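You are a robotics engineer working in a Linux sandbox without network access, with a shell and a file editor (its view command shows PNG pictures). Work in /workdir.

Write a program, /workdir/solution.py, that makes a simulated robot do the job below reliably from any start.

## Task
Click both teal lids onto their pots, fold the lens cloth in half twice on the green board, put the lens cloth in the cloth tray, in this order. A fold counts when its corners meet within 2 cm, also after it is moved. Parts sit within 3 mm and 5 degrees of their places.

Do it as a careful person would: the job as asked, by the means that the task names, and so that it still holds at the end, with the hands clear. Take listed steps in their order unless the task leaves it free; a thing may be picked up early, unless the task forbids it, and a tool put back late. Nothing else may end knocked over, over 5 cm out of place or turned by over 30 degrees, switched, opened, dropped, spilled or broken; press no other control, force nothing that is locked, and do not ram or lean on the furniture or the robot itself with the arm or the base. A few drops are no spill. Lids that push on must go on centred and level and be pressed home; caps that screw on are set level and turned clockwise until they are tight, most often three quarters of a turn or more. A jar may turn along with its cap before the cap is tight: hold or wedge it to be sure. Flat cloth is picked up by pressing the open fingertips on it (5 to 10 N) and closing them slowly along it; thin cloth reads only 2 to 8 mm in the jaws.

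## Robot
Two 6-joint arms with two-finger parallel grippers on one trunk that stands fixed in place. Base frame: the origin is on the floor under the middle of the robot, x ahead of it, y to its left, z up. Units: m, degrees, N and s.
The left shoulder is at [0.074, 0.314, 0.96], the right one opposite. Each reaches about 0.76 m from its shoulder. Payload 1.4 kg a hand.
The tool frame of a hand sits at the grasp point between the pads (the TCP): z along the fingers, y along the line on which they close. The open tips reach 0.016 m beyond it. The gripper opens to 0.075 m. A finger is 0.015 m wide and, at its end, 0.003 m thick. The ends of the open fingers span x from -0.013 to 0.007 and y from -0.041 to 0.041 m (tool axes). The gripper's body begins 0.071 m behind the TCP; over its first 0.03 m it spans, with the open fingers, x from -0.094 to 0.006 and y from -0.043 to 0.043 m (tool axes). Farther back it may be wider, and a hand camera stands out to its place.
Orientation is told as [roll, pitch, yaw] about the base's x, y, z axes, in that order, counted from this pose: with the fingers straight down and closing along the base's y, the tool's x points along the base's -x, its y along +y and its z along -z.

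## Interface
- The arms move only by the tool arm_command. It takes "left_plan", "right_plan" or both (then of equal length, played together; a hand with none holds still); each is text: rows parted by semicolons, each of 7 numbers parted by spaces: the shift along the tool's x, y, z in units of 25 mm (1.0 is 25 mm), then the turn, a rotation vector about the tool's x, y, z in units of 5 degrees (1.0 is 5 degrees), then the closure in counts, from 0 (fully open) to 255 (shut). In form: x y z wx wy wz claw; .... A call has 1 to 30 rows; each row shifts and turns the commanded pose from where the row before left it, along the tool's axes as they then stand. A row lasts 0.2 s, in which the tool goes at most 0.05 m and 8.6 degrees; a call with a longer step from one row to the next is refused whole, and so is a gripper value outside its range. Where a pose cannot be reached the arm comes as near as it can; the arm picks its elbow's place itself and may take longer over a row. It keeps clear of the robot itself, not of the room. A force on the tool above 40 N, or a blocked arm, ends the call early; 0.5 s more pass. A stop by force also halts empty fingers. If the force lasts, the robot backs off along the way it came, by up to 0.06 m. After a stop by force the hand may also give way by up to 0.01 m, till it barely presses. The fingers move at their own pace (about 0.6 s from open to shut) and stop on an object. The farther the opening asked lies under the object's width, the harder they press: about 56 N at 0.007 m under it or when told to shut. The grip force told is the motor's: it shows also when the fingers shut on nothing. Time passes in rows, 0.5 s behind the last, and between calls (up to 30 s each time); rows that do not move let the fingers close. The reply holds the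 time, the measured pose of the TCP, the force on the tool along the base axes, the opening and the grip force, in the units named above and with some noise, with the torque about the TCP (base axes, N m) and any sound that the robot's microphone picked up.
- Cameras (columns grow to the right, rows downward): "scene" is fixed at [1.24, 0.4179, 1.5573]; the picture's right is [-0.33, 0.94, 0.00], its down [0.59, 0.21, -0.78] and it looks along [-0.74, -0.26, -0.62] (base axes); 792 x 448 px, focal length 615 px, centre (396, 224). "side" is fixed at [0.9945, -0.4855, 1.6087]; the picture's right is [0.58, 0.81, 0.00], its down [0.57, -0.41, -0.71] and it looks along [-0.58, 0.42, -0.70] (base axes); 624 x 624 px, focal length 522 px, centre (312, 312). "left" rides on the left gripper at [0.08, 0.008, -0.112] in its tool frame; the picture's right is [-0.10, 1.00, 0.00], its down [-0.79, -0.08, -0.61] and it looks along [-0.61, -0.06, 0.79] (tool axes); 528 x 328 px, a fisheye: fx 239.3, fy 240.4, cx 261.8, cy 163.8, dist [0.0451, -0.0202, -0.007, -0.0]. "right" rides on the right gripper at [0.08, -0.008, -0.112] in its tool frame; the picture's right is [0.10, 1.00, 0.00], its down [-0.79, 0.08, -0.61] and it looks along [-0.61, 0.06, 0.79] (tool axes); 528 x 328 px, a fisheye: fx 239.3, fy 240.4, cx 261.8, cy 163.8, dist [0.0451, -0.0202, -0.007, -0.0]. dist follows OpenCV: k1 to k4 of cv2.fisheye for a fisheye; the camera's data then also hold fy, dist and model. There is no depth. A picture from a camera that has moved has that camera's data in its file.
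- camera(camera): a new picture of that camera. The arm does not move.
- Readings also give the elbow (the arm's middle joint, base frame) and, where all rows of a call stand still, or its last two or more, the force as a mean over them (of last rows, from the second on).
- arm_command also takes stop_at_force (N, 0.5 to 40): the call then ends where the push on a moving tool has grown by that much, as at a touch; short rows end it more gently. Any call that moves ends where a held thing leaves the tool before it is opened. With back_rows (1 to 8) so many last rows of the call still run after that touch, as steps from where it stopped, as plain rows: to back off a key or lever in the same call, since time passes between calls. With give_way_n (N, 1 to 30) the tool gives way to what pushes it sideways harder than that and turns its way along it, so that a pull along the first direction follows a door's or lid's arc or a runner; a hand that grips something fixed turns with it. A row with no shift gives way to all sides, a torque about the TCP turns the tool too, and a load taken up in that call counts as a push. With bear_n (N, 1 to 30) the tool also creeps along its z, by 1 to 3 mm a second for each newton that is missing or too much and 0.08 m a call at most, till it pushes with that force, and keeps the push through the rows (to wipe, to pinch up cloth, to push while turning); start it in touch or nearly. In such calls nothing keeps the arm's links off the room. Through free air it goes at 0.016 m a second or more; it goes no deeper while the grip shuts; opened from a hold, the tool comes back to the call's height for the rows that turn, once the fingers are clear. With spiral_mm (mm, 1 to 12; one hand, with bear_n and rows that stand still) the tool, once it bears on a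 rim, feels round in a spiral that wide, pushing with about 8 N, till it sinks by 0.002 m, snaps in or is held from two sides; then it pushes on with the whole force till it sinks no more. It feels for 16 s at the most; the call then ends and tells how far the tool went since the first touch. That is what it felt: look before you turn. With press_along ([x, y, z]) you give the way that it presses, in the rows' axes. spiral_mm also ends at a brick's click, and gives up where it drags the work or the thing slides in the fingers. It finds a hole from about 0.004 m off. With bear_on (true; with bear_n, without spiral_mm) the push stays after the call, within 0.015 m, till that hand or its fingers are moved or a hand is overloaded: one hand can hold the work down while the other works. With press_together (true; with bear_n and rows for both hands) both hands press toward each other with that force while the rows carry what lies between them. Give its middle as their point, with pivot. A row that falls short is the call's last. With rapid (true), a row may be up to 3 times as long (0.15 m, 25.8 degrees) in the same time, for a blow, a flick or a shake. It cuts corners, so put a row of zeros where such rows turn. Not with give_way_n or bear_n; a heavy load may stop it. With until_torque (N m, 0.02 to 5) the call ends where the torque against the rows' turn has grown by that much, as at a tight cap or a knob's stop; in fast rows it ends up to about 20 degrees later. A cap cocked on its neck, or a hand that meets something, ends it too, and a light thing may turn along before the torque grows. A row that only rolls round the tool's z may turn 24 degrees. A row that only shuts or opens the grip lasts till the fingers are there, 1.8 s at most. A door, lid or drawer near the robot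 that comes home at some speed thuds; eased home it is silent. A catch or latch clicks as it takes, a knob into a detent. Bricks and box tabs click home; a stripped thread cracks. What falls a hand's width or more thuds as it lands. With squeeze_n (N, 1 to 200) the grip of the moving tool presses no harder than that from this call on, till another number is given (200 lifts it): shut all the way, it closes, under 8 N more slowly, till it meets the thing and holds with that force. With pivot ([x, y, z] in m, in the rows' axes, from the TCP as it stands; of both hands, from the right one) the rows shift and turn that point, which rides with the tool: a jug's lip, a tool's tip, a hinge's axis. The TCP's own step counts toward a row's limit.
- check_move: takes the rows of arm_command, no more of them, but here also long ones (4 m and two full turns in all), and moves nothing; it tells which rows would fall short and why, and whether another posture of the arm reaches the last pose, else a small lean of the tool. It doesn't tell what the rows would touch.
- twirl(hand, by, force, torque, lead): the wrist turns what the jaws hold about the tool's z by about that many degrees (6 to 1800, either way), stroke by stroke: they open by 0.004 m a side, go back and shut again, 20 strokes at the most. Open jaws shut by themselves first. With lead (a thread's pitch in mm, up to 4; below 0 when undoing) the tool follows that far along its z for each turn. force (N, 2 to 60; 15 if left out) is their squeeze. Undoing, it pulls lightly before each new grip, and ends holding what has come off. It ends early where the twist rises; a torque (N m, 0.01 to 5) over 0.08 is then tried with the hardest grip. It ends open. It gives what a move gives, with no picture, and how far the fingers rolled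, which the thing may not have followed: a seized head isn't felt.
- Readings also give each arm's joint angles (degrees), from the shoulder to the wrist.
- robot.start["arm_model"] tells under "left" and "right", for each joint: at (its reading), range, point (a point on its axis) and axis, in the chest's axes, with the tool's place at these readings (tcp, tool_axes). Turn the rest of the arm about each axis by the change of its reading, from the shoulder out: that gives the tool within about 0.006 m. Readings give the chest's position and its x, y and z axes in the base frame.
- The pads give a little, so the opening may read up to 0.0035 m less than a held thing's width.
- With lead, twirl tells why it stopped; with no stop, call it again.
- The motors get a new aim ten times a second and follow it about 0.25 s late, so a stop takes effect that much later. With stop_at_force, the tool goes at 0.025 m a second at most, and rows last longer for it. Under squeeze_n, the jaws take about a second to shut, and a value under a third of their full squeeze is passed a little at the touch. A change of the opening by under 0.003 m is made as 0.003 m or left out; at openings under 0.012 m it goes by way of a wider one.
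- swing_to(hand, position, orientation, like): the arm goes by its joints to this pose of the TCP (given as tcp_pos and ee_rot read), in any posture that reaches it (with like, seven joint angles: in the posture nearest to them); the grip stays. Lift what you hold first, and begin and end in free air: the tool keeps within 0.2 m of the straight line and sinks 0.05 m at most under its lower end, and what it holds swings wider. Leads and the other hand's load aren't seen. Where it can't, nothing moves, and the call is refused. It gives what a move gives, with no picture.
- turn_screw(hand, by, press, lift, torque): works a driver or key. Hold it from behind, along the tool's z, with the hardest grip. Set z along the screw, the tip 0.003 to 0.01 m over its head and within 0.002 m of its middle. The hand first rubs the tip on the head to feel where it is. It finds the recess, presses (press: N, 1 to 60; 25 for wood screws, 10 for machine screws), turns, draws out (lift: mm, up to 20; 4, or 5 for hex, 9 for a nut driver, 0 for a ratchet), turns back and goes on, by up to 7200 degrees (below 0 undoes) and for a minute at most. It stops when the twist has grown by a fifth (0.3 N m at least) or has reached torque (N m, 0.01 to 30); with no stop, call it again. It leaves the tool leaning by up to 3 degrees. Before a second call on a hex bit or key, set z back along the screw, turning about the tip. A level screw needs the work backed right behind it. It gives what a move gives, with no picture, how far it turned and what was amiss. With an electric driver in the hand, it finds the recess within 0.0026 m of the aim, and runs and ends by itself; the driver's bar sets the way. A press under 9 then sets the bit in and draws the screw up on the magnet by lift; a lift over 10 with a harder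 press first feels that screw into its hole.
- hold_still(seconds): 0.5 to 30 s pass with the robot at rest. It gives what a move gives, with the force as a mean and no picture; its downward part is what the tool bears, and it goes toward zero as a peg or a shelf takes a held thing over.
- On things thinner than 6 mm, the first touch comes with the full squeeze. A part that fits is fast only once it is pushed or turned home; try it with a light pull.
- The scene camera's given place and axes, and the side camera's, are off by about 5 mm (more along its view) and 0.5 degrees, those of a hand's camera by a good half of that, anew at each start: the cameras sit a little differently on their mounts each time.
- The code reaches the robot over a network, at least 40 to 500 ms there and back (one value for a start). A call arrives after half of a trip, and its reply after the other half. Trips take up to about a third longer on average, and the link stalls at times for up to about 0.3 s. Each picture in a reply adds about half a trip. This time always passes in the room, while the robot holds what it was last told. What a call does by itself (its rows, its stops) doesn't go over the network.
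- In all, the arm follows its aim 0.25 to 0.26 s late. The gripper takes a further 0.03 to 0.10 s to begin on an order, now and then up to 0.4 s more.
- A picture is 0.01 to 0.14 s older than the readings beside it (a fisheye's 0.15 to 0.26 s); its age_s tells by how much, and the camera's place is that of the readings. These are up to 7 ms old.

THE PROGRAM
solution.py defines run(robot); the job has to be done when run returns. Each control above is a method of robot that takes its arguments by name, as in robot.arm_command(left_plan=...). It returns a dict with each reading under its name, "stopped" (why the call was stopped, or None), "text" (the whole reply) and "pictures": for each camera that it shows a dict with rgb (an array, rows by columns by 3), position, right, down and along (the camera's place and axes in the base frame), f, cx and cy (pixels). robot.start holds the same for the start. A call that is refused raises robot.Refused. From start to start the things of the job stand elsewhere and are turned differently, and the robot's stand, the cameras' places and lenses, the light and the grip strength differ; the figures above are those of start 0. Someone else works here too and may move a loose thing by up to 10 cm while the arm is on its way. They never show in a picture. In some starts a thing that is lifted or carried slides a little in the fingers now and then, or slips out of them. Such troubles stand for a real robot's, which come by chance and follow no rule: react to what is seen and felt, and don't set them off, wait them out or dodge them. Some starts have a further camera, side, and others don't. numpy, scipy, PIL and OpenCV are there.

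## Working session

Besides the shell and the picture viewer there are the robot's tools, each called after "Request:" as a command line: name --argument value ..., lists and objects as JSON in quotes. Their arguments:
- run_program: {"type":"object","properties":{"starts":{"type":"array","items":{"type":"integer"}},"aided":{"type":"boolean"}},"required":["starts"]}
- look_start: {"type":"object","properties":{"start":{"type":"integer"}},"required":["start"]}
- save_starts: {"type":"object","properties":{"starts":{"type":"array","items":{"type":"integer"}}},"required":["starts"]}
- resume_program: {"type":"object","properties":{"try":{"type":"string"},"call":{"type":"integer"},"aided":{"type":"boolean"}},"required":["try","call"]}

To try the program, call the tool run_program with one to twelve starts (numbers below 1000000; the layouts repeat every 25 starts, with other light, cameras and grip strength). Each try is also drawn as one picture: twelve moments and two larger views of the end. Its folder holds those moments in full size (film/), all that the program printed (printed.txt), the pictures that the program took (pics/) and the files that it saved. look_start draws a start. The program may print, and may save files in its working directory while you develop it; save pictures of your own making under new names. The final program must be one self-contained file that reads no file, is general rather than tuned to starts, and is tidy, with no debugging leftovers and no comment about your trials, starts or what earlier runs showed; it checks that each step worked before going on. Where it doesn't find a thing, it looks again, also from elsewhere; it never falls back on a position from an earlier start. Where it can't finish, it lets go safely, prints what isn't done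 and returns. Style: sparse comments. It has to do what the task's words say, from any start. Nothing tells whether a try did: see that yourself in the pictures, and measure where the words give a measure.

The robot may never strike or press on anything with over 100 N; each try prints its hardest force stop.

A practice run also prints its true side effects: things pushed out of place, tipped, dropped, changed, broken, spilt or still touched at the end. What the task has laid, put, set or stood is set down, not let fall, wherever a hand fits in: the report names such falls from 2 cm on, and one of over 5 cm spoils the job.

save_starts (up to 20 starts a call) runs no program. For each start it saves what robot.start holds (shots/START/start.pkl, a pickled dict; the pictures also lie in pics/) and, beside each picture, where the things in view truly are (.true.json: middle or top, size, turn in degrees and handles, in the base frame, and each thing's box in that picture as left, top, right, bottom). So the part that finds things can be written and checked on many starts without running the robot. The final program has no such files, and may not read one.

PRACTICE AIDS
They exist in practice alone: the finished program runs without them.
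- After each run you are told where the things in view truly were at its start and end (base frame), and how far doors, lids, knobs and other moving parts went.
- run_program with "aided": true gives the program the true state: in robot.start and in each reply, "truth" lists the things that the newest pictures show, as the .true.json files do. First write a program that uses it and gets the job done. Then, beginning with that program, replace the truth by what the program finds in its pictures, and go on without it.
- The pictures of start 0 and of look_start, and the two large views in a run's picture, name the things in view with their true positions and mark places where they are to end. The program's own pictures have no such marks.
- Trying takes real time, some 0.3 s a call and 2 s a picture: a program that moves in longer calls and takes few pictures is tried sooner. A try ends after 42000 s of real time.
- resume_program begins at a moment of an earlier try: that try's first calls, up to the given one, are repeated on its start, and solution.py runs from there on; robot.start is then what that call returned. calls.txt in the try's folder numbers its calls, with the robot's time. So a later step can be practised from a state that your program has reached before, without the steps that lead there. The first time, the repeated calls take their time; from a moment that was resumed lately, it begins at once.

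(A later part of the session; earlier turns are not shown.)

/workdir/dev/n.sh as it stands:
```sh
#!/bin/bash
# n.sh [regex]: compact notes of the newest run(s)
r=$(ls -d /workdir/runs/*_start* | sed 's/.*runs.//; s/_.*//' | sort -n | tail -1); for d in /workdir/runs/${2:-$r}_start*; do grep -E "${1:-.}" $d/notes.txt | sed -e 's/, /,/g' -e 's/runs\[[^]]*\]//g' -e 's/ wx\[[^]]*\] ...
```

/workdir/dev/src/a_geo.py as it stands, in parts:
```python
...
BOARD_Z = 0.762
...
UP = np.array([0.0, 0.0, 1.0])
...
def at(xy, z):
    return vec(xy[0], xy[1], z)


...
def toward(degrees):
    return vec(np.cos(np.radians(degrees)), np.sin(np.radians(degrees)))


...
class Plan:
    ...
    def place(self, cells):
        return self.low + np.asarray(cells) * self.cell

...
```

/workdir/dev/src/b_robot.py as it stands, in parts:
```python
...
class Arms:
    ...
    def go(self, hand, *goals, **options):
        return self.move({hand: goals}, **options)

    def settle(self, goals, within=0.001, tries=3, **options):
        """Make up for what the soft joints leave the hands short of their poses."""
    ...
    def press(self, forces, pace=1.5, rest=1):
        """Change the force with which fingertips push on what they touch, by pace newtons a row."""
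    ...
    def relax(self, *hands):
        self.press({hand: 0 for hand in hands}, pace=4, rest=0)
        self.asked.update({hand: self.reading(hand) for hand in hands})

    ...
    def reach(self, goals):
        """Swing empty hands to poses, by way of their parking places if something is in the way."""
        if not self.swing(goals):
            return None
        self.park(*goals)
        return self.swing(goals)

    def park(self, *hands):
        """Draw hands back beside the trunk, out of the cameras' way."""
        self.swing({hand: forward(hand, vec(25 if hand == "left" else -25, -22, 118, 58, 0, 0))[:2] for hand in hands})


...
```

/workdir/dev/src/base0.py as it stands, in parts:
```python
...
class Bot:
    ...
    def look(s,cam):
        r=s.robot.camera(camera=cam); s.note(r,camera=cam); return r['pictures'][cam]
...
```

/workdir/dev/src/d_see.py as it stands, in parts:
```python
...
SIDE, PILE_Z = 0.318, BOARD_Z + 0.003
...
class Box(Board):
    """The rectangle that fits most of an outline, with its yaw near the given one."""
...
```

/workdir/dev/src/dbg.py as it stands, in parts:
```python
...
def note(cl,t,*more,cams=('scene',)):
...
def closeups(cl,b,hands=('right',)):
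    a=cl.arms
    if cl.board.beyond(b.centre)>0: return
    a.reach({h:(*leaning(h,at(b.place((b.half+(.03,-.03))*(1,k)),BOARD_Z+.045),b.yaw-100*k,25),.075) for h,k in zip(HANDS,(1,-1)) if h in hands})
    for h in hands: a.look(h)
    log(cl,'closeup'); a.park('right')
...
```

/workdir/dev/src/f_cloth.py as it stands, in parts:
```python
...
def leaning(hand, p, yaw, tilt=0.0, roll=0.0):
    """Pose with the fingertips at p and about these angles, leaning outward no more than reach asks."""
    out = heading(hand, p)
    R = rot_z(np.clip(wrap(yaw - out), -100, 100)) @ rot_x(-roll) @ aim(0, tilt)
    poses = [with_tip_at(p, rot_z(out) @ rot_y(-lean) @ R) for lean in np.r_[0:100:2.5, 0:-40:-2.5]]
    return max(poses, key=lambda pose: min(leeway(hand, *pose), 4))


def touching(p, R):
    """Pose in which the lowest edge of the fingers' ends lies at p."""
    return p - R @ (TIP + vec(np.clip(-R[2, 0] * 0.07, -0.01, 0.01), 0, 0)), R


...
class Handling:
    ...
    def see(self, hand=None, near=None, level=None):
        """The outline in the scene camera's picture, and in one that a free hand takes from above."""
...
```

```bash
cd /workdir/dev; cat src/b_robot.py; cat v.py; cat fo.py cm.py
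```

```text
# ---------------------------------------------------------------- the robot

def plans(rows):
    """Each hand's rows of shift, turn and opening, written as the robot takes them."""
    return {hand + "_plan": ";".join(
        " ".join(f"{v:.4f}" for v in np.r_[shift / 0.025, np.degrees(turn) / 5])
        + f" {round(255 * (1 - opening / FULL_WIDTH))}" for shift, turn, opening in steps)
        for hand, steps in rows.items()}


class Arms:
    """Moves the hands through true poses and takes pictures with corrected cameras."""

    def __init__(self, robot):
        self.robot = robot
        self.reply = robot.start
        self.models = {hand: ArmModel(hand, robot.start) for hand in HANDS}
        self.fixed = [name for name in robot.start["pictures"] if name not in HANDS]
        self.fixed_poses = {}
        self.asked = {hand: self.reading(hand) for hand in HANDS}
        self.opening = {hand: FULL_WIDTH if self.width(hand) > 0.07 else 0.0 for hand in HANDS}
        self.push = {hand: np.zeros(3) for hand in HANDS}
        self.heard = ""

    def reading(self, hand):
        turn = Rotation.from_euler("xyz", self.reply[hand + "_ee_rot"], degrees=True).as_matrix()
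        return np.array(self.reply[hand + "_tcp_pos"], float), turn @ DOWN

    def pose(self, hand):
        return self.models[hand].true(*self.reading(hand))

    def aimed(self, hand):
        return self.models[hand].true(*self.asked[hand])

    def tip(self, hand):
        p, R = self.pose(hand)
        return p + R @ TIP

    def width(self, hand):
        return self.reply[hand + "_width"]

    def force(self, hand):
        return np.array(self.reply.get(hand + "_mean force", self.reply[hand + "_force"]), float)

    def correct(self, name, view):
        if name in HANDS:
            view.tool = self.models[name].true_tool(*view.told)
            view.p, view.R = self.models[name].true_camera(*view.told)
        elif name in self.fixed_poses:
            view.p, view.R = self.fixed_poses[name]
        return view

    def look(self, name):
        if name in HANDS:
            # A picture is older than the readings beside it, so the soft arm has to come to rest first.
            self.reply = self.robot.hold_still(seconds=0.7)
        return self.correct(name, View(self.robot.camera(camera=name)["pictures"][name]))

    def send(self, rows, **options):
        self.reply = self.robot.arm_command(**plans(rows), **options)
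        self.heard += str(self.reply.get("heard", ""))
        short = [f"out of reach in {why}" for key, why in self.reply.items() if "out of reach" in key]
        stopped = self.reply["stopped"] or (short[0] if short else None)
        for hand, steps in rows.items():
            self.opening[hand] = steps[-1][2]
            if stopped:
                self.asked[hand], self.push[hand] = self.reading(hand), np.zeros(3)
        return stopped

    def follow(self, paths, skips=4, **options):
        """Play lists of (position, axes, opening), one row each; returns why it stopped, if it did."""
        now, steps = {hand: self.asked[hand] for hand in paths}, []
        for row in zip(*paths.values()):
            ends = {hand: self.models[hand].read(*goal[:2]) for hand, goal in zip(paths, row)}
            count = max(rows_needed(now[hand], ends[hand], 0.049, 8.4) for hand in paths)
            steps += [{hand: (*between(now[hand], ends[hand], i / count), goal[2]) for hand, goal in zip(paths, row)}
                      for i in range(1, count + 1)]
            now = ends
        now = dict(self.asked)
        for first in range(0, len(steps), 30):
            rows = {hand: [] for hand in paths}
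            for step in steps[first:first + 30]:
                for hand, (P, Q, opening) in step.items():
                    p, R = now[hand]
                    rows[hand].append((R.T @ (P - p), rot_log(R.T @ Q), opening))
                    now[hand] = P, Q
            stopped = self.send(rows, **options)
            if stopped: self.robot.say('STOP', stopped[:90], [self.width(h) for h in paths])  # DEBUG
            if not stopped:
                continue
            # The way goes on past a pose out of reach, and after a loose fold has dropped out of the jaws.
            short = stopped.startswith("out of reach")
            if short or "left the tool" in stopped and all(self.width(hand) > 0.0005 for hand in paths):
                row = int(re.search(r"\d+", stopped)[0])
                rest = steps[first + (row + 2 if short else max(row - 1, 1)):] or steps[-1:] * (row + first < len(steps))
                if rest and skips:
                    return self.follow({hand: [(*self.models[hand].true(*step[hand][:2]), step[hand][2]) for step in rest]
                                        for hand in paths}, skips - 1, **options)
                if all(norm(steps[-1][hand][0] - self.reading(hand)[0]) < 0.015 for hand in paths):
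                    return None
            return stopped
        for hand in paths:
            # The commanded pose is not told, so its estimate is drawn toward the readings.
            off = norm(now[hand][0] - self.reading(hand)[0]) + 1e-6
            self.asked[hand] = between(now[hand], self.reading(hand), max(0.25, 1 - 0.003 / off))
        return None

    def move(self, goals, step=0.04, turn=7.5, rest=0, **options):
        """Straight legs through goals, which hold for each hand a list of (position, axes[, opening])."""
        paths = {hand: [] for hand in goals}
        now = {hand: (*self.aimed(hand), self.opening[hand]) for hand in goals}
        for leg in zip(*goals.values()):
            count = max(rows_needed(now[hand], goal, step, turn) for hand, goal in zip(goals, leg))
            for hand, goal in zip(goals, leg):
                opening = goal[2] if len(goal) > 2 else now[hand][2]
                paths[hand] += [(*between(now[hand], goal, i / count), opening) for i in range(1, count + 1)]
                now[hand] = (goal[0], goal[1], opening)
        return self.follow({hand: path + path[-1:] * rest for hand, path in paths.items()}, **options)

    def go(self, hand, *goals, **options):
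        return self.move({hand: goals}, **options)

    def settle(self, goals, within=0.001, tries=3, **options):
        """Make up for what the soft joints leave the hands short of their poses."""
        for _ in range(tries):
            rows = {}
            for hand, goal in goals.items():
                (p, R), (P, Q) = self.reading(hand), self.models[hand].read(*goal[:2])
                shift, turn = R.T @ (P - p), rot_log(R.T @ Q)
                if within < norm(shift) < 0.03:
                    rows[hand] = [(0.85 * shift, 0.6 * turn.clip(-0.05, 0.05), self.opening[hand])]
            if not rows or self.send(rows, **options):
                break
        for hand in goals:
            self.asked[hand] = self.reading(hand)

    def shift(self, shifts):
        """Shift the hands' aims by one row, however far the hands lag behind them."""
        stopped = self.send({hand: [(self.asked[hand][1].T @ shift, np.zeros(3), self.opening[hand])]
                             for hand, shift in shifts.items()})
        self.asked.update({hand: self.reading(hand) for hand in shifts})
        return stopped

    def fits(self, paths):
        """Whether the arms can take these poses one after the other, clear of the trunk and of each other."""
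        rows = {}
        for hand, path in paths.items():
            poses = [self.asked[hand]] + [self.models[hand].read(*pose) for pose in path]
            rows[hand] = [(R.T @ (P - p), rot_log(R.T @ Q), self.opening[hand]) for (p, R), (P, Q) in zip(poses, poses[1:])]
        return not any("would meet" in str(why) for why in self.robot.check_move(**plans(rows)).values())

    def grip(self, openings, rows=1, **options):
        """Change the openings evenly over so many rows, with the arms still."""
        still = np.zeros(3)
        return self.send({hand: [(still, still, w) for w in np.linspace(self.opening[hand], width, rows + 1)[1:]]
                          for hand, width in openings.items()}, **options)

    def press(self, forces, pace=1.5, rest=1):
        """Change the force with which fingertips push on what they touch, by pace newtons a row."""
        forces = {hand: np.zeros(3) + force for hand, force in forces.items()}
        count = min(28, 1 + int(max(norm(force - self.push[hand]) for hand, force in forces.items()) / pace))
        rows = {}
        for hand, force in forces.items():
            ramp = list(np.linspace(self.push[hand], force, count + 1)) + [force] * rest
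            poses = [pushing(hand, *self.asked[hand], f) for f in ramp]
            rows[hand] = [(R.T @ (P - p), rot_log(R.T @ Q), self.opening[hand])
                          for (p, R), (P, Q) in zip(poses, poses[1:])]
            self.push[hand] = force
        return self.send(rows)

    def relax(self, *hands):
        self.press({hand: 0 for hand in hands}, pace=4, rest=0)
        self.asked.update({hand: self.reading(hand) for hand in hands})

    def swing(self, goals, rest=0):
        """Go to poses along straight lines in the joints, which keeps within their ranges."""
        joints = {hand: (inverse(hand, *self.aimed(hand))[0], inverse(hand, *goal[:2])[0])
                  for hand, goal in goals.items()}

        def sweep(count):
            return {hand: [forward(hand, a + (b - a) * t)[:2] for t in np.linspace(0, 1, count + 1)]
                    for hand, (a, b) in joints.items()}

        paths = sweep(max(rows_needed(a, b, 0.045 / 8, 7.8 / 8)
                          for path in sweep(8).values() for a, b in zip(path, path[1:])))
        openings = {hand: goal[2] if len(goal) > 2 else self.opening[hand] for hand, goal in goals.items()}
        return self.follow({hand: [(*pose, openings[hand]) for pose in path[1:] + path[-1:] * rest]
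                            for hand, path in paths.items()})

    def reach(self, goals):
        """Swing empty hands to poses, by way of their parking places if something is in the way."""
        if not self.swing(goals):
            return None
        self.park(*goals)
        return self.swing(goals)

    def park(self, *hands):
        """Draw hands back beside the trunk, out of the cameras' way."""
        self.swing({hand: forward(hand, vec(25 if hand == "left" else -25, -22, 118, 58, 0, 0))[:2] for hand in hands})


# ---------------------------------------------------------------- the board and calibration

BENCH = Plan((0.2, -0.8), (0.9, 0.85), 0.003)


class Board:
    half = BOARD_HALF

    def __init__(self, centre, yaw):
        self.centre, self.yaw = np.asarray(centre, float), yaw

    def local(self, xy):
        return (np.asarray(xy)[..., :2] - self.centre) @ rot_z(self.yaw)[:2, :2]

    def place(self, local):
        return self.centre + np.asarray(local) @ rot_z(self.yaw)[:2, :2].T

    def beyond(self, xy):
        return (np.abs(self.local(xy)) - self.half).max(-1)

    def height(self, xy):
        return np.where(self.beyond(xy) < 0, BOARD_Z, TABLE_Z)

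    def misfit(self, p, rays):
        """Angles by which rays from p miss the board's edge."""
        steep = np.maximum(-rays[:, 2], 0.05)
        reach = (p[2] - BOARD_Z) / steep
        return self.beyond(p + rays * reach[:, None]) / reach * np.sqrt(steep)


def rough_board(view):
    image, seen = BENCH.draw(view, view.smooth(), BOARD_Z)
    for part in blobs(opened((hues(image)[0] > 0.09) & seen, 4), 0.06 / BENCH.cell ** 2):
        centre, size, angle = cv2.minAreaRect(outline(part))
        if np.all(np.abs(np.array(size) * BENCH.cell - 0.35) < 0.06):
            return Board(BENCH.place(centre), wrap(angle, 90))
    return None


def board_edge(view, board):
    """Rays, in the camera's axes, to where the board's green top meets the wood."""
    image = view.smooth()
    grid = np.indices(image.shape[:2])[::-1].transpose(1, 2, 0)
    near = board.beyond(view.on_level(grid, BOARD_Z)) < 0.08
    parts = blobs(opened((hues(image)[0] > 0.08) & near, 1), 500)
    if not parts:
        return np.zeros((0, 3))
    points, inner, outer = edge_points(view, parts[0], image[..., 1] - image[..., 0])
    return view.own_rays(points[(hues(inner)[0] > 0.1) & (hues(outer)[0] < -0.09)][::3])


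def calibrate(arms, board):
    """Fit the arms' and cameras' errors, and the board's place, to pictures of the board's edge."""
    postures = ((8, 25, 80, 62, -16, -55), (4, 12, 105, 35, -12, -65), (0, 40, 62, 62, 0, 0),
                (-4, 22, 96, 35, 5, 68), (-12, 8, 95, 54, 21, 50), (0, 16, 88, 62, -4, 0))
    shots = []
    for hand in ("right", "left"):
        mirror = vec(1, 1, 1, 1, 1, 1) if hand == "right" else vec(-1, 1, 1, 1, -1, -1)
        for posture in postures:
            q = mirror * posture + vec(heading(hand, board.centre), 0, 0, 0, 0, 0)
            arms.swing({hand: forward(hand, q)[:2]}, rest=2)
            shots.append((hand, arms.look(hand)))
        arms.park(hand)
    fixed = [(name, arms.look(name)) for name in arms.fixed]
    edges = [board_edge(view, board) for _, view in shots + fixed]

    def unpack(x):
        for k, hand in enumerate(HANDS):
            arms.models[hand].errors = ArmModel.USUAL + ArmModel.SPREAD * x[3 + 15 * k:18 + 15 * k]
        for k, (name, view) in enumerate(fixed):
            shift, turn = x[33 + 6 * k:39 + 6 * k].reshape(2, 3)
            arms.fixed_poses[name] = (view.told[0] + view.told[1] @ (shift * vec(0.005, 0.005, 0.01)),
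                                      rot_exp(np.radians(0.5 * turn)) @ view.told[1])
        return Board(board.centre + 0.02 * x[:2], board.yaw + 3 * x[2])

    def misfits(x):
        fitted = unpack(x)
        views = [arms.correct(name, view) for name, view in shots + fixed]
        return [fitted.misfit(view.p, rays @ view.R.T) * view.focal[0] for view, rays in zip(views, edges)]

    def cost(x, scale):
        pixels = np.concatenate(misfits(x))
        return np.r_[0.35 * np.sign(pixels) * scale * np.sqrt(np.log1p((pixels / scale) ** 2)), x]

    x = np.zeros(33 + 6 * len(fixed))
    for scale in (12, 3, 1.2):
        x = least_squares(cost, x, args=(scale,), max_nfev=12, ftol=1e-3).x
    good = [len(m) > 30 and np.mean(np.abs(m) < 3) > 0.6 for m in misfits(x)]
    return unpack(x), all(sum(g for g, (name, _) in zip(good, shots) if name == hand) >= 5 for hand in HANDS)
import os; os.environ.setdefault('MODS','a_geo b_robot c_lids d_see f_cloth')
exec(open('/workdir/dev/dl.py').read())
def pics(run):
    out=[]; f=open(f'/workdir/runs/{run}/pics.pkl','rb')
    while True:
        try: n,c,d=pickle.load(f)
        except Exception: return out
        d['rgb']=cv2.imdecode(d['rgb'],1)[...,::-1].copy(); out.append((n,c,mkview(d)))
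def logs(run): return {d['n']:d for d in map(json.loads,open(f'/workdir/runs/{run}/log.jsonl'))}
def boardof(run): return Board(*pickle.load(open(f'/workdir/runs/{run}/board.pkl','rb')))
def rn(a): r,s=a.split('_'); return f'{int(r):03}_start{s}'
if __name__=='__main__':
    # v.py mode cols size RUN_START:n,n,a-b ...   mode: raw | top (cloth map from above) | crop
    mode,cols,S=sys.argv[1],int(sys.argv[2]),int(sys.argv[3]); ims=[]
    for a in sys.argv[4:]:
        run,ns=a.split(':'); run=rn(run); L=logs(run); B=boardof(run); P=pics(run); want=[]
        for t in ns.split(','):
            if '-' in t: lo,hi=map(int,t.split('-')); want+=[p for p in P if lo<=p[0]<=hi]
            else: want.append([p for p in P if p[0]<=int(t)][-1])
        for n,c,v in want:
            T=[t for t in L[n]['truth'] if t['name']=='lens cloth']; W=float(os.environ.get('W',.5))
            if mode=='raw': im=cv2.resize(v.rgb,None,fx=S/v.width,fy=S/v.width,interpolation=cv2.INTER_AREA)
            elif mode=='top':
                m=T[0]['centre'][:2] if T else B.centre; im,px=topimg(v,m,W/2,z=.762,cell=W/S)
                try:
                    Sh=Shape([cloth_map(v,B)]); cv2.polylines(im,[px(Sh.rim)],True,(0,0,255),1)
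                    for t in Sh.tips(): cv2.circle(im,tuple(px(t.place).tolist()),2,(255,255,255),-1)
                except Trouble: pass
                for j,p in enumerate(T[0]['own_corners'] if T else []): w=tuple(px(p).tolist()); cv2.circle(im,w,3,(255,0,0),1); cv2.putText(im,str(j),w,0,.45,(255,0,0),1)
            else:
                cc=np.array(T[0]['centre'])+vec(0,0,.01); u=v.pixel(cc); k=S/(W*v.focal[0]/norm(cc-v.p))
                if c in HANDS: u=v.pixel(v.tool[0]+v.tool[1]@TIP); k=S/float(os.environ.get("PX",400))
                o=vec(S/2,S*.42); im=cv2.warpAffine(v.rgb,np.c_[k*np.eye(2),o-k*u],(S,int(S*.8)),flags=cv2.INTER_CUBIC)
                for j,p in enumerate(T[0]['own_corners']): w=tuple(np.round((v.pixel(p)-u)*k+o).astype(int).tolist()); cv2.circle(im,w,3,(255,0,0),1); cv2.putText(im,str(j),w,0,.45,(255,0,0),1)
            ims.append(label(im,f'{run[1:].replace("start","")} {n} {c}'))
    grid(ims,min(cols,len(ims)),'/workdir/dev/s1.png')
import sys,glob,re
for a in sys.argv[2:]:
  for f in sorted(glob.glob(f'/workdir/runs/{a}_start*/notes.txt'),key=lambda f:int(f.split('start')[1].split('/')[0])):
    s=f.split('start')[1].split('/')[0]; o=None
    for l in list(open(f))+['[0] t0 SLIP']:
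        l=l.replace(', ',','); w=l.split(); k=w[2] if len(w)>2 else ''; g=lambda p:(re.search(p,l) or ['',''])[1]
        if k=='sides': o=[s+':'+w[0][1:-1]]; one=[str([p[0] for p in eval(w[3])]) if len(w)>3 else '']; two=[]; h=0
        elif o is None: continue
        elif k=='pinch': one.append(w[3]+w[7].replace('.0','')+('' if float(w[-1])>.0005 else 'm'))
        elif k=='hung' and not h and len(w)>6 and w[6][0]=='[': P=eval(w[6]); one.append('h'+str([P[0][2]-P[1][2],P[3][2]-P[2][2]])); h=1
        elif k=='layed': last=[g(r' (D\[.*?\])'),g(r'(wy\[.*?\])')]
        elif k=='half': one+=last+[w[0],g(r'(wx\[.*?\])'),g(r'(rag\d+)'),g(r'STAG (\S+)')]; two.append('j'+g(r'jut (\S+)'))
        elif k=='faces': two.append('w'+str(round(float(w[-1])*1e4)))
        elif k=='laid' and 'roll' in l: two.append('r'+g(r'reach (\S+)')+'/'+g(r'roll (\S+)'))
        elif k in('quarter','tray'): two+=[k[0].upper()+g(r'GAP (\d+)')+w[0],g(r'(wx\[.*?\])'),g(r'(wy\[.*?\])'),g(r'(rag\d+)'),g(r'rel(\S+)')]
        elif k=='SLIP': print(*o,*[x.replace(' ','') for x in (one if sys.argv[1]=='1' else two)]); o=None
import sys
exec(open('/workdir/dev/v.py').read().split("if __name__")[0])
for a in sys.argv[1:]:
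    run,r=a.split(':'); run=rn(run); lo,hi=map(int,r.split('-')); B=boardof(run); last=None
    for n,d in logs(run).items():
        T=[t for t in d['truth'] if t['name']=='lens cloth']
        if lo<=n<=hi and T:
            P=np.array(T[0]['own_corners']); s=str(np.round(np.c_[B.local(P),P[:,2]-.762]*1000).astype(int).tolist()).replace(' ','')
            if s!=last: print(a.split(':')[0],n,s,d.get('left_width'),d.get('right_width')); last=s
```

```bash
cd /workdir/dev; python3 fo.py 1 176; python3 fo.py 2 176; C=60 ./n.sh 'closeup' 176 | tr '\n' ' '
```

```text
0:165 [160,-159] l0 r0 h[1,1] D[144,146] wy[321,321] [195] wx[166,163] rag2 [[2,4,-2],[1,4,0]]
0:346 [160,-152] l0 r0 h[-5,28] D[143,159] wy[318,304] [376] wx[166,175] rag11 [[-4,20,-10],[29,14,-6]]
2:199 [160,-157] l0 r0 h[0,4] D[143,145] wy[324,324] [231] wx[158,154] rag2 [[1,-2,0],[0,3,-1]]
3:225 [158,-154] l0m r0 l0m l0 h[-171,-24] D[0,142] wy[260,350] [287] wx[210,171] rag26 [[-227,32,-6],[-13,97,9]]
3:409 [151,-149] l0 r0 h[6,5] D[143,143] wy[320,321] [441] wx[152,152] rag2 [[6,16,-21],[5,-4,-10]]
4:191 [157,-158] l0m r0 l0m l0m
4:320 [160,-158] l0 r0m r0m r0 h[2,5] D[141,147] wy[320,322] [370] wx[160,161] rag2 [[-2,2,0],[2,-6,-18]]
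11:227 [157,-157] l5m r0 l5 h[38,-4] D[141,146] wy[321,307] [270] wx[143,150] rag8 [[3,-5,0],[4,-3,-4]]
15:162 [160,-159] l17.5 r0 h[-2,6] D[143,146] wy[322,324] [194] wx[160,161] rag2 [[0,-1,0],[0,-5,-6]]
15:364 [156,-153] l22.5 r0 h[7,15] D[144,145] wy[331,329] [393] wx[161,159] rag2 [[3,8,-30],[7,-2,-13]]
16:163 [157,-148] l0 r0 h[-3,0] D[144,143] wy[320,324] [191] wx[162,164] rag2 [[-1,4,0],[3,0,-3]]
16:357 [154,-158] l0 r0 h[31,2] D[159,143] wy[326,326] [387] wx[160,160] rag2 [[19,-12,-2],[-1,-6,0]]
17:263 [155,-151] l40m r0 l40 h[3,9] D[138,140] wy[316,321] [302] wx[156,159] rag2 [[-2,4,-4],[7,1,-15]]
18:188 [160,-159] l0 r0 h[4,4] D[146,147] wy[327,329] [218] wx[159,162] rag3 [[1,-4,-1],[0,-3,-3]]
19:353 [167,-146] l0 r0 h[-4,9] D[147,138] wy[316,305] [382] wx[157,157] rag2 [[1,0,-1],[11,-1,-15]]
21:200 [154,-160] l20m r0m l20 r0m r0 h[3,-3] D[141,148] wy[316,317] [251] wx[162,164] rag3 [[1,-1,0],[3,-1,-2]]
24:216 [158,161] l20 r0 h[-1,-2] D[144,142] wy[320,243] [248] wx[157,156] rag3 [[-2,-4,-1],[0,-1,-2]]
0:165 j14 w20 r140/-25 Q12[246] wx[162,160] wy[160,160] rag1 [[-3,-1,5],[-2,2,5],[1,0,-5],[3,-1,-5]]
0:346 j9 w20 r142/-25 Q33[427] wx[164,165] wy[161,157] rag3 [[7,9,-7],[0,1,10],[9,1,-8],[-16,-12,5]] w29 T38[472] wx[167,165] wy[164,163] rag5 [[5,11,-7],[4,12,8],[8,-5,-8],[-17,-18,7]]
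2:199 j7 w18 r148/-25 Q12[283] wx[157,158] wy[156,152] rag2 [[2,-5,5],[3,-1,3],[-3,2,-4],[-1,3,-4]]
3:225 j-14
3:409 j14 w20 r144/-25 Q16[493] wx[164,156] wy[157,157] rag2 [[-2,2,-2],[2,5,6],[1,-5,-6],[-1,-2,1]]
4:191
4:320 j14 w20 r133/-18 Q21[416] wx[159,166] wy[163,148] rag3 [[3,3,3],[3,10,1],[-3,-4,-6],[-3,-9,3]]
11:227 j43 w47 r179/18 Q189[325] wx[99,99] wy[181,162] rag12 [[38,-50,1],[-47,101,10],[33,-70,-6],[-24,19,-6]]
15:162 j18 w29 r134/0 Q22[246] wx[165,167] wy[158,144] rag8 [[4,-8,7],[2,8,11],[-5,2,-9],[-2,-2,-9]]
15:364 j18 w20 r140/0 Q26[448] wx[163,167] wy[164,154] rag3 [[6,-3,-6],[-7,4,16],[-1,-2,-5],[2,2,-4]] w23 T25[494] wx[152,154] wy[159,157] rag4 [[4,-3,-5],[-4,8,16],[-1,-3,-5],[1,-2,-5]]
16:163 j10 w19 r142/-18 Q32[243] wx[162,163] wy[158,161] rag1 [[6,0,-4],[-2,13,18],[-1,-7,-8],[-3,-5,-7]]
16:357 j19 w0
17:263 j12 w20 r134/7 Q15[354] wx[156,157] wy[162,162] rag3 [[6,-3,2],[1,0,8],[-3,1,-7],[-4,2,-3]]
18:188 j19 w20 r143/-25 Q15[271] wx[159,162] wy[161,158] rag2 [[-1,-4,6],[3,7,3],[-4,-3,-7],[1,0,-2]]
19:353 j10 w4
21:200 j13 w24 r130/7 Q17[302] wx[167,161] wy[160,158] rag3 [[1,-2,0],[-1,9,4],[-1,-7,-3],[2,-1,-1]]
24:216 j14 w84 r193/18 Q244[302] wx[151,163] wy[226,158] rag18 [[12,-104,10],[22,139,-11],[-76,-70,1],[41,34,1]]
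[200] closeup [249] closeup [381] closeup [430] closeup [275] closeup [328] closeup [199] closeup [249] closeup [398] closeup [453] closeup [196] closeup [246] closeup [392] closeup [307] closeup [367] closeup [223] closeup [274] closeup [387] closeup [236] closeup [286] closeup [256] closeup [315] closeup [253] closeup [308] closeup [292] closeup [446] closeup [496] closeup [375] closeup [419] closeup 
```

```bash
cd /workdir/dev; python3 v.py raw 3 528 176_0:249 176_0:430 176_2:286 176_3:496 176_4:419 176_15:249 176_15:453 176_16:246 176_17:367 176_18:274 176_21:315 176_24:308
```

```text
(no output)
```

View /workdir/dev/s1.png

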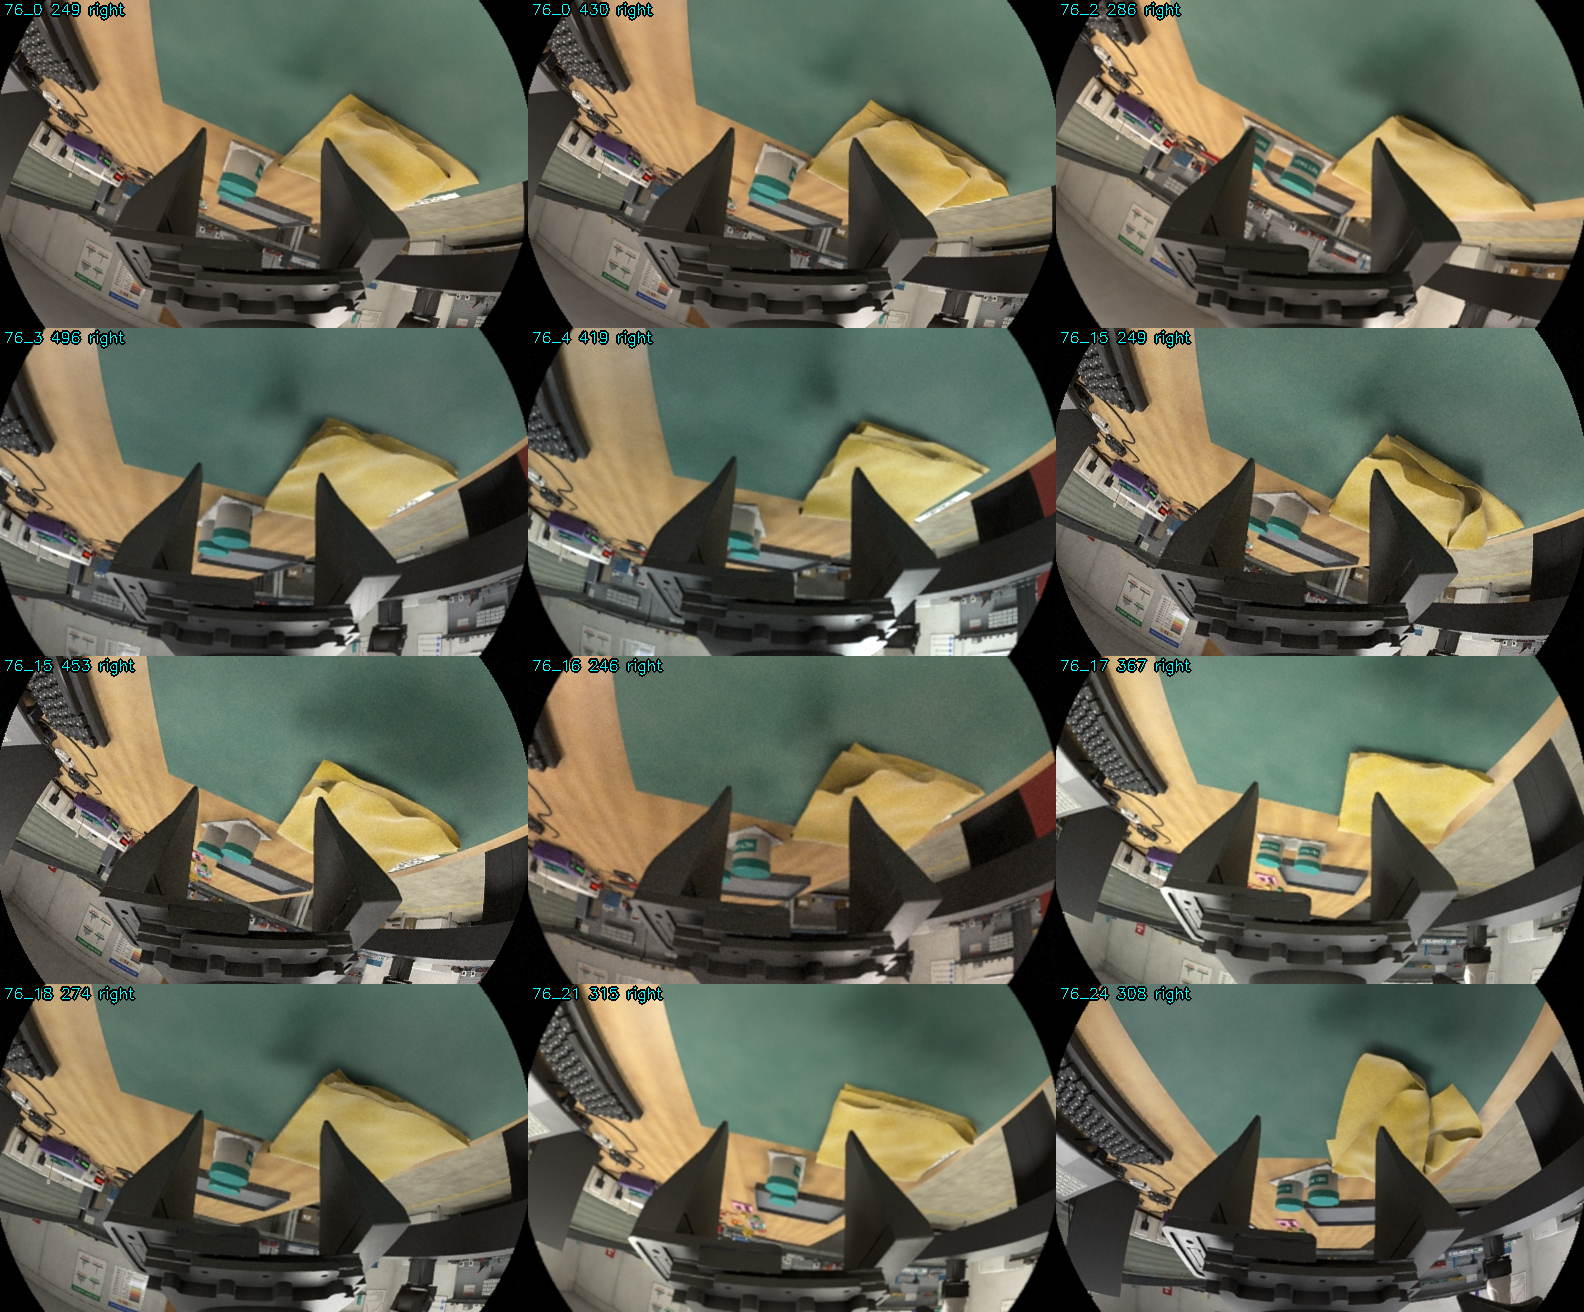

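```bash
cd /workdir/dev; cat x; cat src/g_m.py; grep -n "def aim" -A8 src/a_geo.py; grep -n "def with_tip_at" -A4 src/a_geo.py; grep -n "^TIP\|^BASE" src/a_geo.py
cat > src/g_p.py <<'E'

def gap(cl,t): cl.arms.look('scene'); note(cl,'hang',t,cams=())
def ptest(cl,mode):
    a=cl.arms; B=cl.board
    box=Box(cl.see('left',level=PILE_Z).rim,B.yaw); gap(cl,'before')
    K=box.place(box.half*(1,-1)); way=box.yaw-45; hand='left'
    def pose(d,z,s=0): 
        p=at(K-d*toward(way)+s*toward(way+90),BOARD_Z+z); return (*touching(p,leaning(hand,p,way,20)[1]),0.025)
    if mode=='stroke':
        for z in (0.014,0.009,0.005):
            a.reach({hand:pose(.08,.06)}); a.go(hand,pose(.08,z+.002),step=.015,rest=1); a.settle({hand:pose(.08,z+.002)},.001,2)
            a.go(hand,pose(0,z),pose(-.015,z+.005),pose(-.02,.05),step=.012,rest=1); gap(cl,f'stroke{z}')
    else:
        for d in (.05,.03,.018):
            a.reach({hand:pose(d,.05)}); a.go(hand,pose(d,.004),step=.012,rest=1); a.settle({hand:pose(d,.003)},.001,1); a.press({hand:-3*UP}); a.relax(hand); a.go(hand,pose(d,.05),step=.015,rest=1); gap(cl,f'pat{d}')
    a.park(hand); closeups(cl,box); gap(cl,'end')
E
./x 'reheld(cl); guarded(lambda:ptest(cl,"stroke"))' g_p.py
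```

```text
#!/bin/bash
cd /workdir/dev; printf 'def run(robot):\n    global LIMIT\n    arms,board=begin(robot); cl=Cloth(arms,board); %s\n' "$1" > src/e_p.py; ./b $2 e_p.py

def unfold(cl):
    a=cl.arms; B=cl.board; span=cl.span()+.003; line=bearing(a.tip('left')-a.tip('right')); m=cl.middle(); flat=Board(B.place((-.05,0)),cl.flat_yaw()); turn=wrap(flat.yaw+90-line)
    s,e=flat.place([(.14,0),(-.06,0)])
    cl.carry_both([(m+.16*UP,line)],span); cl.slants={'left':(25,0),'right':(0,0)}
    cl.carry_both([(at(m[:2]+(s-m[:2])*t,BOARD_Z+.19),line+turn*t) for t in(.25,.5,.75,1)],span); cl.slants={}
    cl.carry_both(cl.trailing(s,e,flat.yaw+90,.14),span); cl.let_go(*HANDS); a.look('scene')
    P=B.place(true_corners(cl)[cl.order,:2]); u=unit(P[0]-P[3]); v=-toward(bearing(u)-90); g={}
    for h,p,k in(('left',P[0],1),('right',P[3],-1)):
        inward=unit(v-k*u); g[h]=cl.level_grip(h,p+.033*inward,bearing(inward)+vec(45,-45)*k,0)
        if not g[h]: raise Trouble('nogrip')
    cl.hover(g,.04); cl.take_ridge(g,bearing(u),.04); cl.slants={}
    cl.lift(.28,cl.span(),0,0); span=cl.stretch(); cl.lay(*flat.place([(.22,0),(-.125,0)]),flat.yaw+90,.29,span); cl.let_go(*HANDS)
def cycles(cl,widths,limit):
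    a=cl.arms; k=int(run_key()); flat=False
    while a.robot.t<limit:
        try:
            if not flat: cl.spread(cl.locate())
            flat=False; k+=1; cl.RIDGE=widths[k%len(widths)]; strip=cl.strip_place(); AGAIN[:]=['strip']
            try: cl.halve(strip)
            except Trouble as t:
                if str(t)!='again': raise
            a.look('scene'); a.robot.say('TRIAL',cl.RIDGE,stripinfo(cl,strip,strip))
            if a.robot.t>limit-45: return
            unfold(cl); flat=True
        except Trouble as t:
            note(cl,'SLIP',t); cl.set_down(); cl.attempt+=1
99:def aim(yaw, tilt=0.0):
100-    """Tool axes with level jaws, the fingers leaning by tilt from straight down toward yaw."""
101-    return rot_z(yaw) @ rot_y(-tilt) @ DOWN
102-
103-
104-def heading(hand, p):
105-    return bearing(np.asarray(p)[:2] - BASE[hand][:2])
106-
107-
143:def with_tip_at(p, R):
144-    return p - R @ TIP, R
145-
146-
147-def pushing(hand, p, R, force):
21:BASE = {"left": np.array([0.06, 0.3, 0.96]), "right": np.array([0.06, -0.3, 0.96])}
24:TIP = np.array([-0.003, 0.0, 0.016])
built
```

Request:
resume_program --try "176_start16" --call 243 --aided true

```text
start 16: the program ran to its end; ended at 399 s after 29 calls; force stops 0; side effects: none; picture: runs/177_start16/film.png
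truly, at the start (base frame, m): lens pad holder middle [0.506, 0.173, 0.774], turned 57.0 degrees; teal lid middle [0.371, 0.213, 0.756], turned -93.0 degrees; teal lid middle [0.397, 0.137, 0.756], turned -98.0 degrees; lens cloth middle [0.422, -0.41, 0.771], its own corners [[0.513, -0.365, 0.751], [0.475, -0.455, 0.752], [0.446, -0.436, 0.781], [0.31, -0.323, 0.751]], 28% lying open; green board top [0.469, -0.115, 0.762], turned -89.0 degrees; cloth tray top [0.413, 0.415, 0.754], turned -79.0 degrees; green board middle [0.469, -0.115, 0.756], turned -89.0 degrees; cloth tray middle [0.413, 0.415, 0.76], turned -79.0 degrees; memory chip middle [0.604, 0.544, 0.757], turned -90.0 degrees
truly, at the end (base frame, m): lens pad holder middle [0.505, 0.174, 0.774], turned 58.0 degrees; teal lid middle [0.484, 0.14, 0.797], turned -99.0 degrees; teal lid middle [0.526, 0.208, 0.797], turned -84.0 degrees; lens cloth middle [0.397, -0.017, 0.765], its own corners [[0.495, -0.074, 0.766], [0.499, -0.071, 0.766], [0.47, -0.074, 0.763], [0.471, -0.072, 0.763]], 28% lying open; green board top [0.469, -0.115, 0.762], turned -89.0 degrees; cloth tray top [0.413, 0.415, 0.754], turned -79.0 degrees; cloth tray middle [0.413, 0.415, 0.76], turned -79.0 degrees; antistatic bag middle [0.33, -0.71, 0.761], turned -100.0 degrees; relay middle [0.599, -0.446, 0.765], turned -82.0 degrees; terminal block middle [0.607, -0.488, 0.76], turned -82.0 degrees; green board middle [0.469, -0.115, 0.756], turned -89.0 degrees; antistatic bag middle [0.5, -0.685, 0.77], turned -78.0 degrees; capacitor middle [0.614, -0.529, 0.77], turned -82.0 degrees; relay middle [0.635, -0.441, 0.765], turned -82.0 degrees; open parts tray middle [0.625, -0.485, 0.767], turned -82.0 degrees; memory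 chip middle [0.604, 0.544, 0.757], turned -90.0 degrees
```

```bash
cd /workdir/dev; C=200 ./n.sh '.'; ./x 'reheld(cl); guarded(lambda:ptest(cl,"pat"))' g_p.py
```

```text
[7] hang before GAP 32 rel[[6,0,-4],[-2,13,18],[-1,-7,-8],[-3,-5,-7]] open 0.26 top 28
[12] hang stroke0.014 GAP 24 rel[[4,1,-2],[1,9,12],[-2,-6,-6],[-4,-4,-5]] open 0.26 top 20
[18] hang stroke0.009 GAP 18 rel[[3,2,1],[3,8,6],[-3,-6,-4],[-4,-4,-3]] open 0.26 top 14
[23] hang stroke0.005 GAP 29 rel[[11,-1,2],[15,1,2],[-14,-1,-2],[-13,1,-2]] open 0.28 top 17
[27] closeup
[29] hang end GAP 29 rel[[11,-1,2],[15,1,2],[-14,-1,-2],[-13,1,-2]] open 0.28 top 17
built
```

Request:
resume_program --try "176_start16" --call 243 --aided true

```text
start 16: the program ran to its end; ended at 398 s after 34 calls; force stops 0; side effects: none; picture: runs/178_start16/film.png
truly, at the start (base frame, m): lens pad holder middle [0.506, 0.173, 0.774], turned 57.0 degrees; teal lid middle [0.371, 0.213, 0.756], turned -93.0 degrees; teal lid middle [0.397, 0.137, 0.756], turned -98.0 degrees; lens cloth middle [0.422, -0.41, 0.771], its own corners [[0.513, -0.365, 0.751], [0.475, -0.455, 0.752], [0.446, -0.436, 0.781], [0.31, -0.323, 0.751]], 28% lying open; green board top [0.469, -0.115, 0.762], turned -89.0 degrees; cloth tray top [0.413, 0.415, 0.754], turned -79.0 degrees; green board middle [0.469, -0.115, 0.756], turned -89.0 degrees; cloth tray middle [0.413, 0.415, 0.76], turned -79.0 degrees; memory chip middle [0.604, 0.544, 0.757], turned -90.0 degrees
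truly, at the end (base frame, m): lens pad holder middle [0.505, 0.174, 0.774], turned 58.0 degrees; teal lid middle [0.484, 0.14, 0.797], turned -99.0 degrees; teal lid middle [0.526, 0.208, 0.797], turned -84.0 degrees; lens cloth middle [0.39, -0.006, 0.765], its own corners [[0.475, -0.065, 0.768], [0.477, -0.06, 0.767], [0.47, -0.074, 0.764], [0.469, -0.072, 0.765]], 26% lying open; green board top [0.469, -0.115, 0.762], turned -89.0 degrees; cloth tray top [0.413, 0.415, 0.754], turned -79.0 degrees; cloth tray middle [0.413, 0.415, 0.76], turned -79.0 degrees; antistatic bag middle [0.33, -0.71, 0.761], turned -100.0 degrees; relay middle [0.599, -0.446, 0.765], turned -82.0 degrees; terminal block middle [0.607, -0.488, 0.76], turned -82.0 degrees; green board middle [0.469, -0.115, 0.756], turned -89.0 degrees; antistatic bag middle [0.5, -0.685, 0.77], turned -78.0 degrees; capacitor middle [0.614, -0.529, 0.77], turned -82.0 degrees; relay middle [0.635, -0.441, 0.765], turned -82.0 degrees; open parts tray middle [0.625, -0.485, 0.767], turned -82.0 degrees; memory chip middle [0.604, 0.544, 0.757], turned -90.0 degrees
```

```bash
cd /workdir/dev; C=200 ./n.sh '.'
```

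```text
[7] hang before GAP 32 rel[[6,0,-4],[-2,13,18],[-1,-7,-8],[-3,-5,-7]] open 0.26 top 28
[14] hang pat0.05 GAP 22 rel[[4,2,-1],[1,9,11],[-2,-6,-5],[-3,-4,-4]] open 0.26 top 19
[21] hang pat0.03 GAP 15 rel[[3,2,2],[3,7,3],[-3,-6,-2],[-4,-4,-2]] open 0.26 top 12
[28] hang pat0.018 GAP 16 rel[[2,3,2],[4,8,1],[-3,-6,-2],[-4,-4,-1]] open 0.26 top 12
[32] closeup
[34] hang end GAP 16 rel[[2,3,2],[4,8,1],[-3,-6,-2],[-4,-4,-1]] open 0.26 top 12
```

```bash
cd /workdir/dev; for s in 11 16 19 24; do grep -E "half|faces|STOP|drawn|reaches|layed" ../runs/176_start$s/notes.txt | tail -n 9 | cut -c1-170 | sed "s/^/$s /"; done
```

```text
11 [252] t429 layed excess -6 box[152, 314] at[-91, 27] yaw0 rag4 wx[148, 156] wy[317, 310] STAG [[-12,-2,4],[4,2,-4]] D[139,146]  open 0.46 top 19 r:w0.0019 l:w0.0017
11 [257] t439 layed excess 5 box[152, 314] at[-93, 38] yaw1 rag6 wx[148, 156] wy[317, 308] STAG [[-16,0,5],[4,1,-4]] D[137,146]  open 0.46 top 18 r:w0.0019 l:w0.0017
11 [262] t450 layed excess 1 box[152, 316] at[-95, 34] yaw1 rag5 wx[149, 156] wy[321, 307] STAG [[-6,1,1],[4,0,-4]] D[141,146]  open 0.46 top 18 r:w0.0017 l:w0.0017
11 [270] t476 half box[148, 316] at[-115, 65] yaw5 rag8 wx[143, 150] wy[318, 313] jut 43 STAG [[3,-5,0],[4,-3,-4]]  open 0.5 top 14
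11 [291] t512    faces z 6 [3, 5, -1] w 0.0047
11 [297] t519 drawn [-16, -49] 29 86 26 tip [-106, 268] [[-87, 262], [-66, 219], [-33, -79], [-21, 28]] open 0.34 top 29 l:w0.0017
11 [304] t531 drawn [-16, 16] 21 65 14 tip [-107, 346] [[-86, 338], [-58, 217], [21, 15], [-35, 103]] open 0.31 top 30 l:w0.0017
11 [311] t538 drawn [-28, 31] 17 69 19 tip [-105, 365] [[-84, 357], [-52, 222], [13, 29], [-38, 120]] open 0.31 top 29 l:w0.0017
11 [312] t544    reaches [21, 108] [25, 184] half 158
16 [211] t315    faces z 1 [0, -1, 0] w 0.0019
16 [216] t320 drawn [-68, -42] 8 160 2 tip [-74, 269] [[-38, 280], [-39, 279], [8, -30], [7, -27]] open 0.5 top 25 l:w0.0019
16 [223] t330 drawn [-73, 30] 7 158 1 tip [-73, 340] [[-35, 349], [-35, 347], [2, 39], [0, 41]] open 0.5 top 23 l:w0.0019
16 [229] t334 drawn [-74, 32] 8 158 1 tip [-74, 343] [[-36, 352], [-37, 350], [2, 41], [-1, 43]] open 0.49 top 25 l:w0.0019
16 [230] t339    reaches [40, 147] [41, 147] half 161
16 [374] t568 layed excess -5 box[162, 323] at[-58, 28] yaw-3 rag4 wx[162, 162] wy[326, 324] STAG [[18,-11,-4],[-2,-4,0]] D[159,143]  open 0.51 top 23 l:w0.001 r:w0.0019
16 [379] t576 layed excess 3 box[162, 325] at[-56, 36] yaw-3 rag3 wx[161, 164] wy[326, 326] STAG [[18,-11,-3],[-2,-5,0]] D[159,143]  open 0.51 top 22 l:w0.001 r:w0.0019
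16 [387] t596 half box[161, 325] at[-56, 37] yaw-3 rag2 wx[160, 160] wy[326, 324] jut 19 STAG [[19,-12,-2],[-1,-6,0]]  open 0.52 top 13
16 [408] t628    faces z 22 [-13, 7, -19] w 0.0
19 [369] t593 layed excess -11 box[173, 317] at[-62, 22] yaw-1 rag8 wx[169, 166] wy[318, 309] STAG [[-2,-1,-2],[9,1,-15]] D[148,136]  open 0.47 top 22 l:w0.002 r:w0.0018
19 [374] t601 layed excess -1 box[171, 317] at[-60, 32] yaw-1 rag8 wx[168, 163] wy[316, 305] STAG [[-1,-1,-2],[11,0,-16]] D[147,138]  open 0.47 top 19 l:w0.002 r:w0.0018
19 [382] t620 half box[157, 317] at[-57, 32] yaw-2 rag2 wx[157, 157] wy[316, 320] jut 10 STAG [[1,0,-1],[11,-1,-15]]  open 0.51 top 16
19 [403] t651    faces z 19 [-5, 2, -11] w 0.0004
24 [248] t358 half box[159, 314] at[-101, 37] yaw-2 rag3 wx[157, 156] wy[316, 312] jut 14 STAG [[-2,-4,-1],[0,-1,-2]]  open 0.51 top 10
24 [268] t387    faces z 5 [0, -1, -1] w 0.0084
24 [274] t393 drawn [-97, -87] -9 138 19 tip [-83, 271] [[-50, 292], [-29, 193], [-69, -107], [14, -5]] open 0.46 top 30 l:w0.0084
24 [280] t402 drawn [4, 9] -6 372 31 tip [-81, 380] [[-49, 400], [-12, 229], [-110, -6], [6, 101]] open 0.45 top 28 l:w0.0084
24 [287] t406 drawn [-89, 50] 3 179 22 tip [-80, 406] [[-47, 426], [-13, 228], [-114, 20], [2, 126]] open 0.46 top 30 l:w0.0084
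24 [288] t412    reaches [38, 138] [31, 198] half 157
24 [303] t437 STOP out of reach in row 15 (row 15: the arm would meet the other arm; short by 0.004 m and 1.0 [0.0749]
24 [304] t438 STOP out of reach in row 1 (row 1: the arm would meet the other arm; short by 0.042 m and 8.0 d [0.0749]
24 [306] t445 STOP out of reach in row 16 (row 16: the arm would meet the other arm; short by 0.034 m and 7.0 [0.0749]
```

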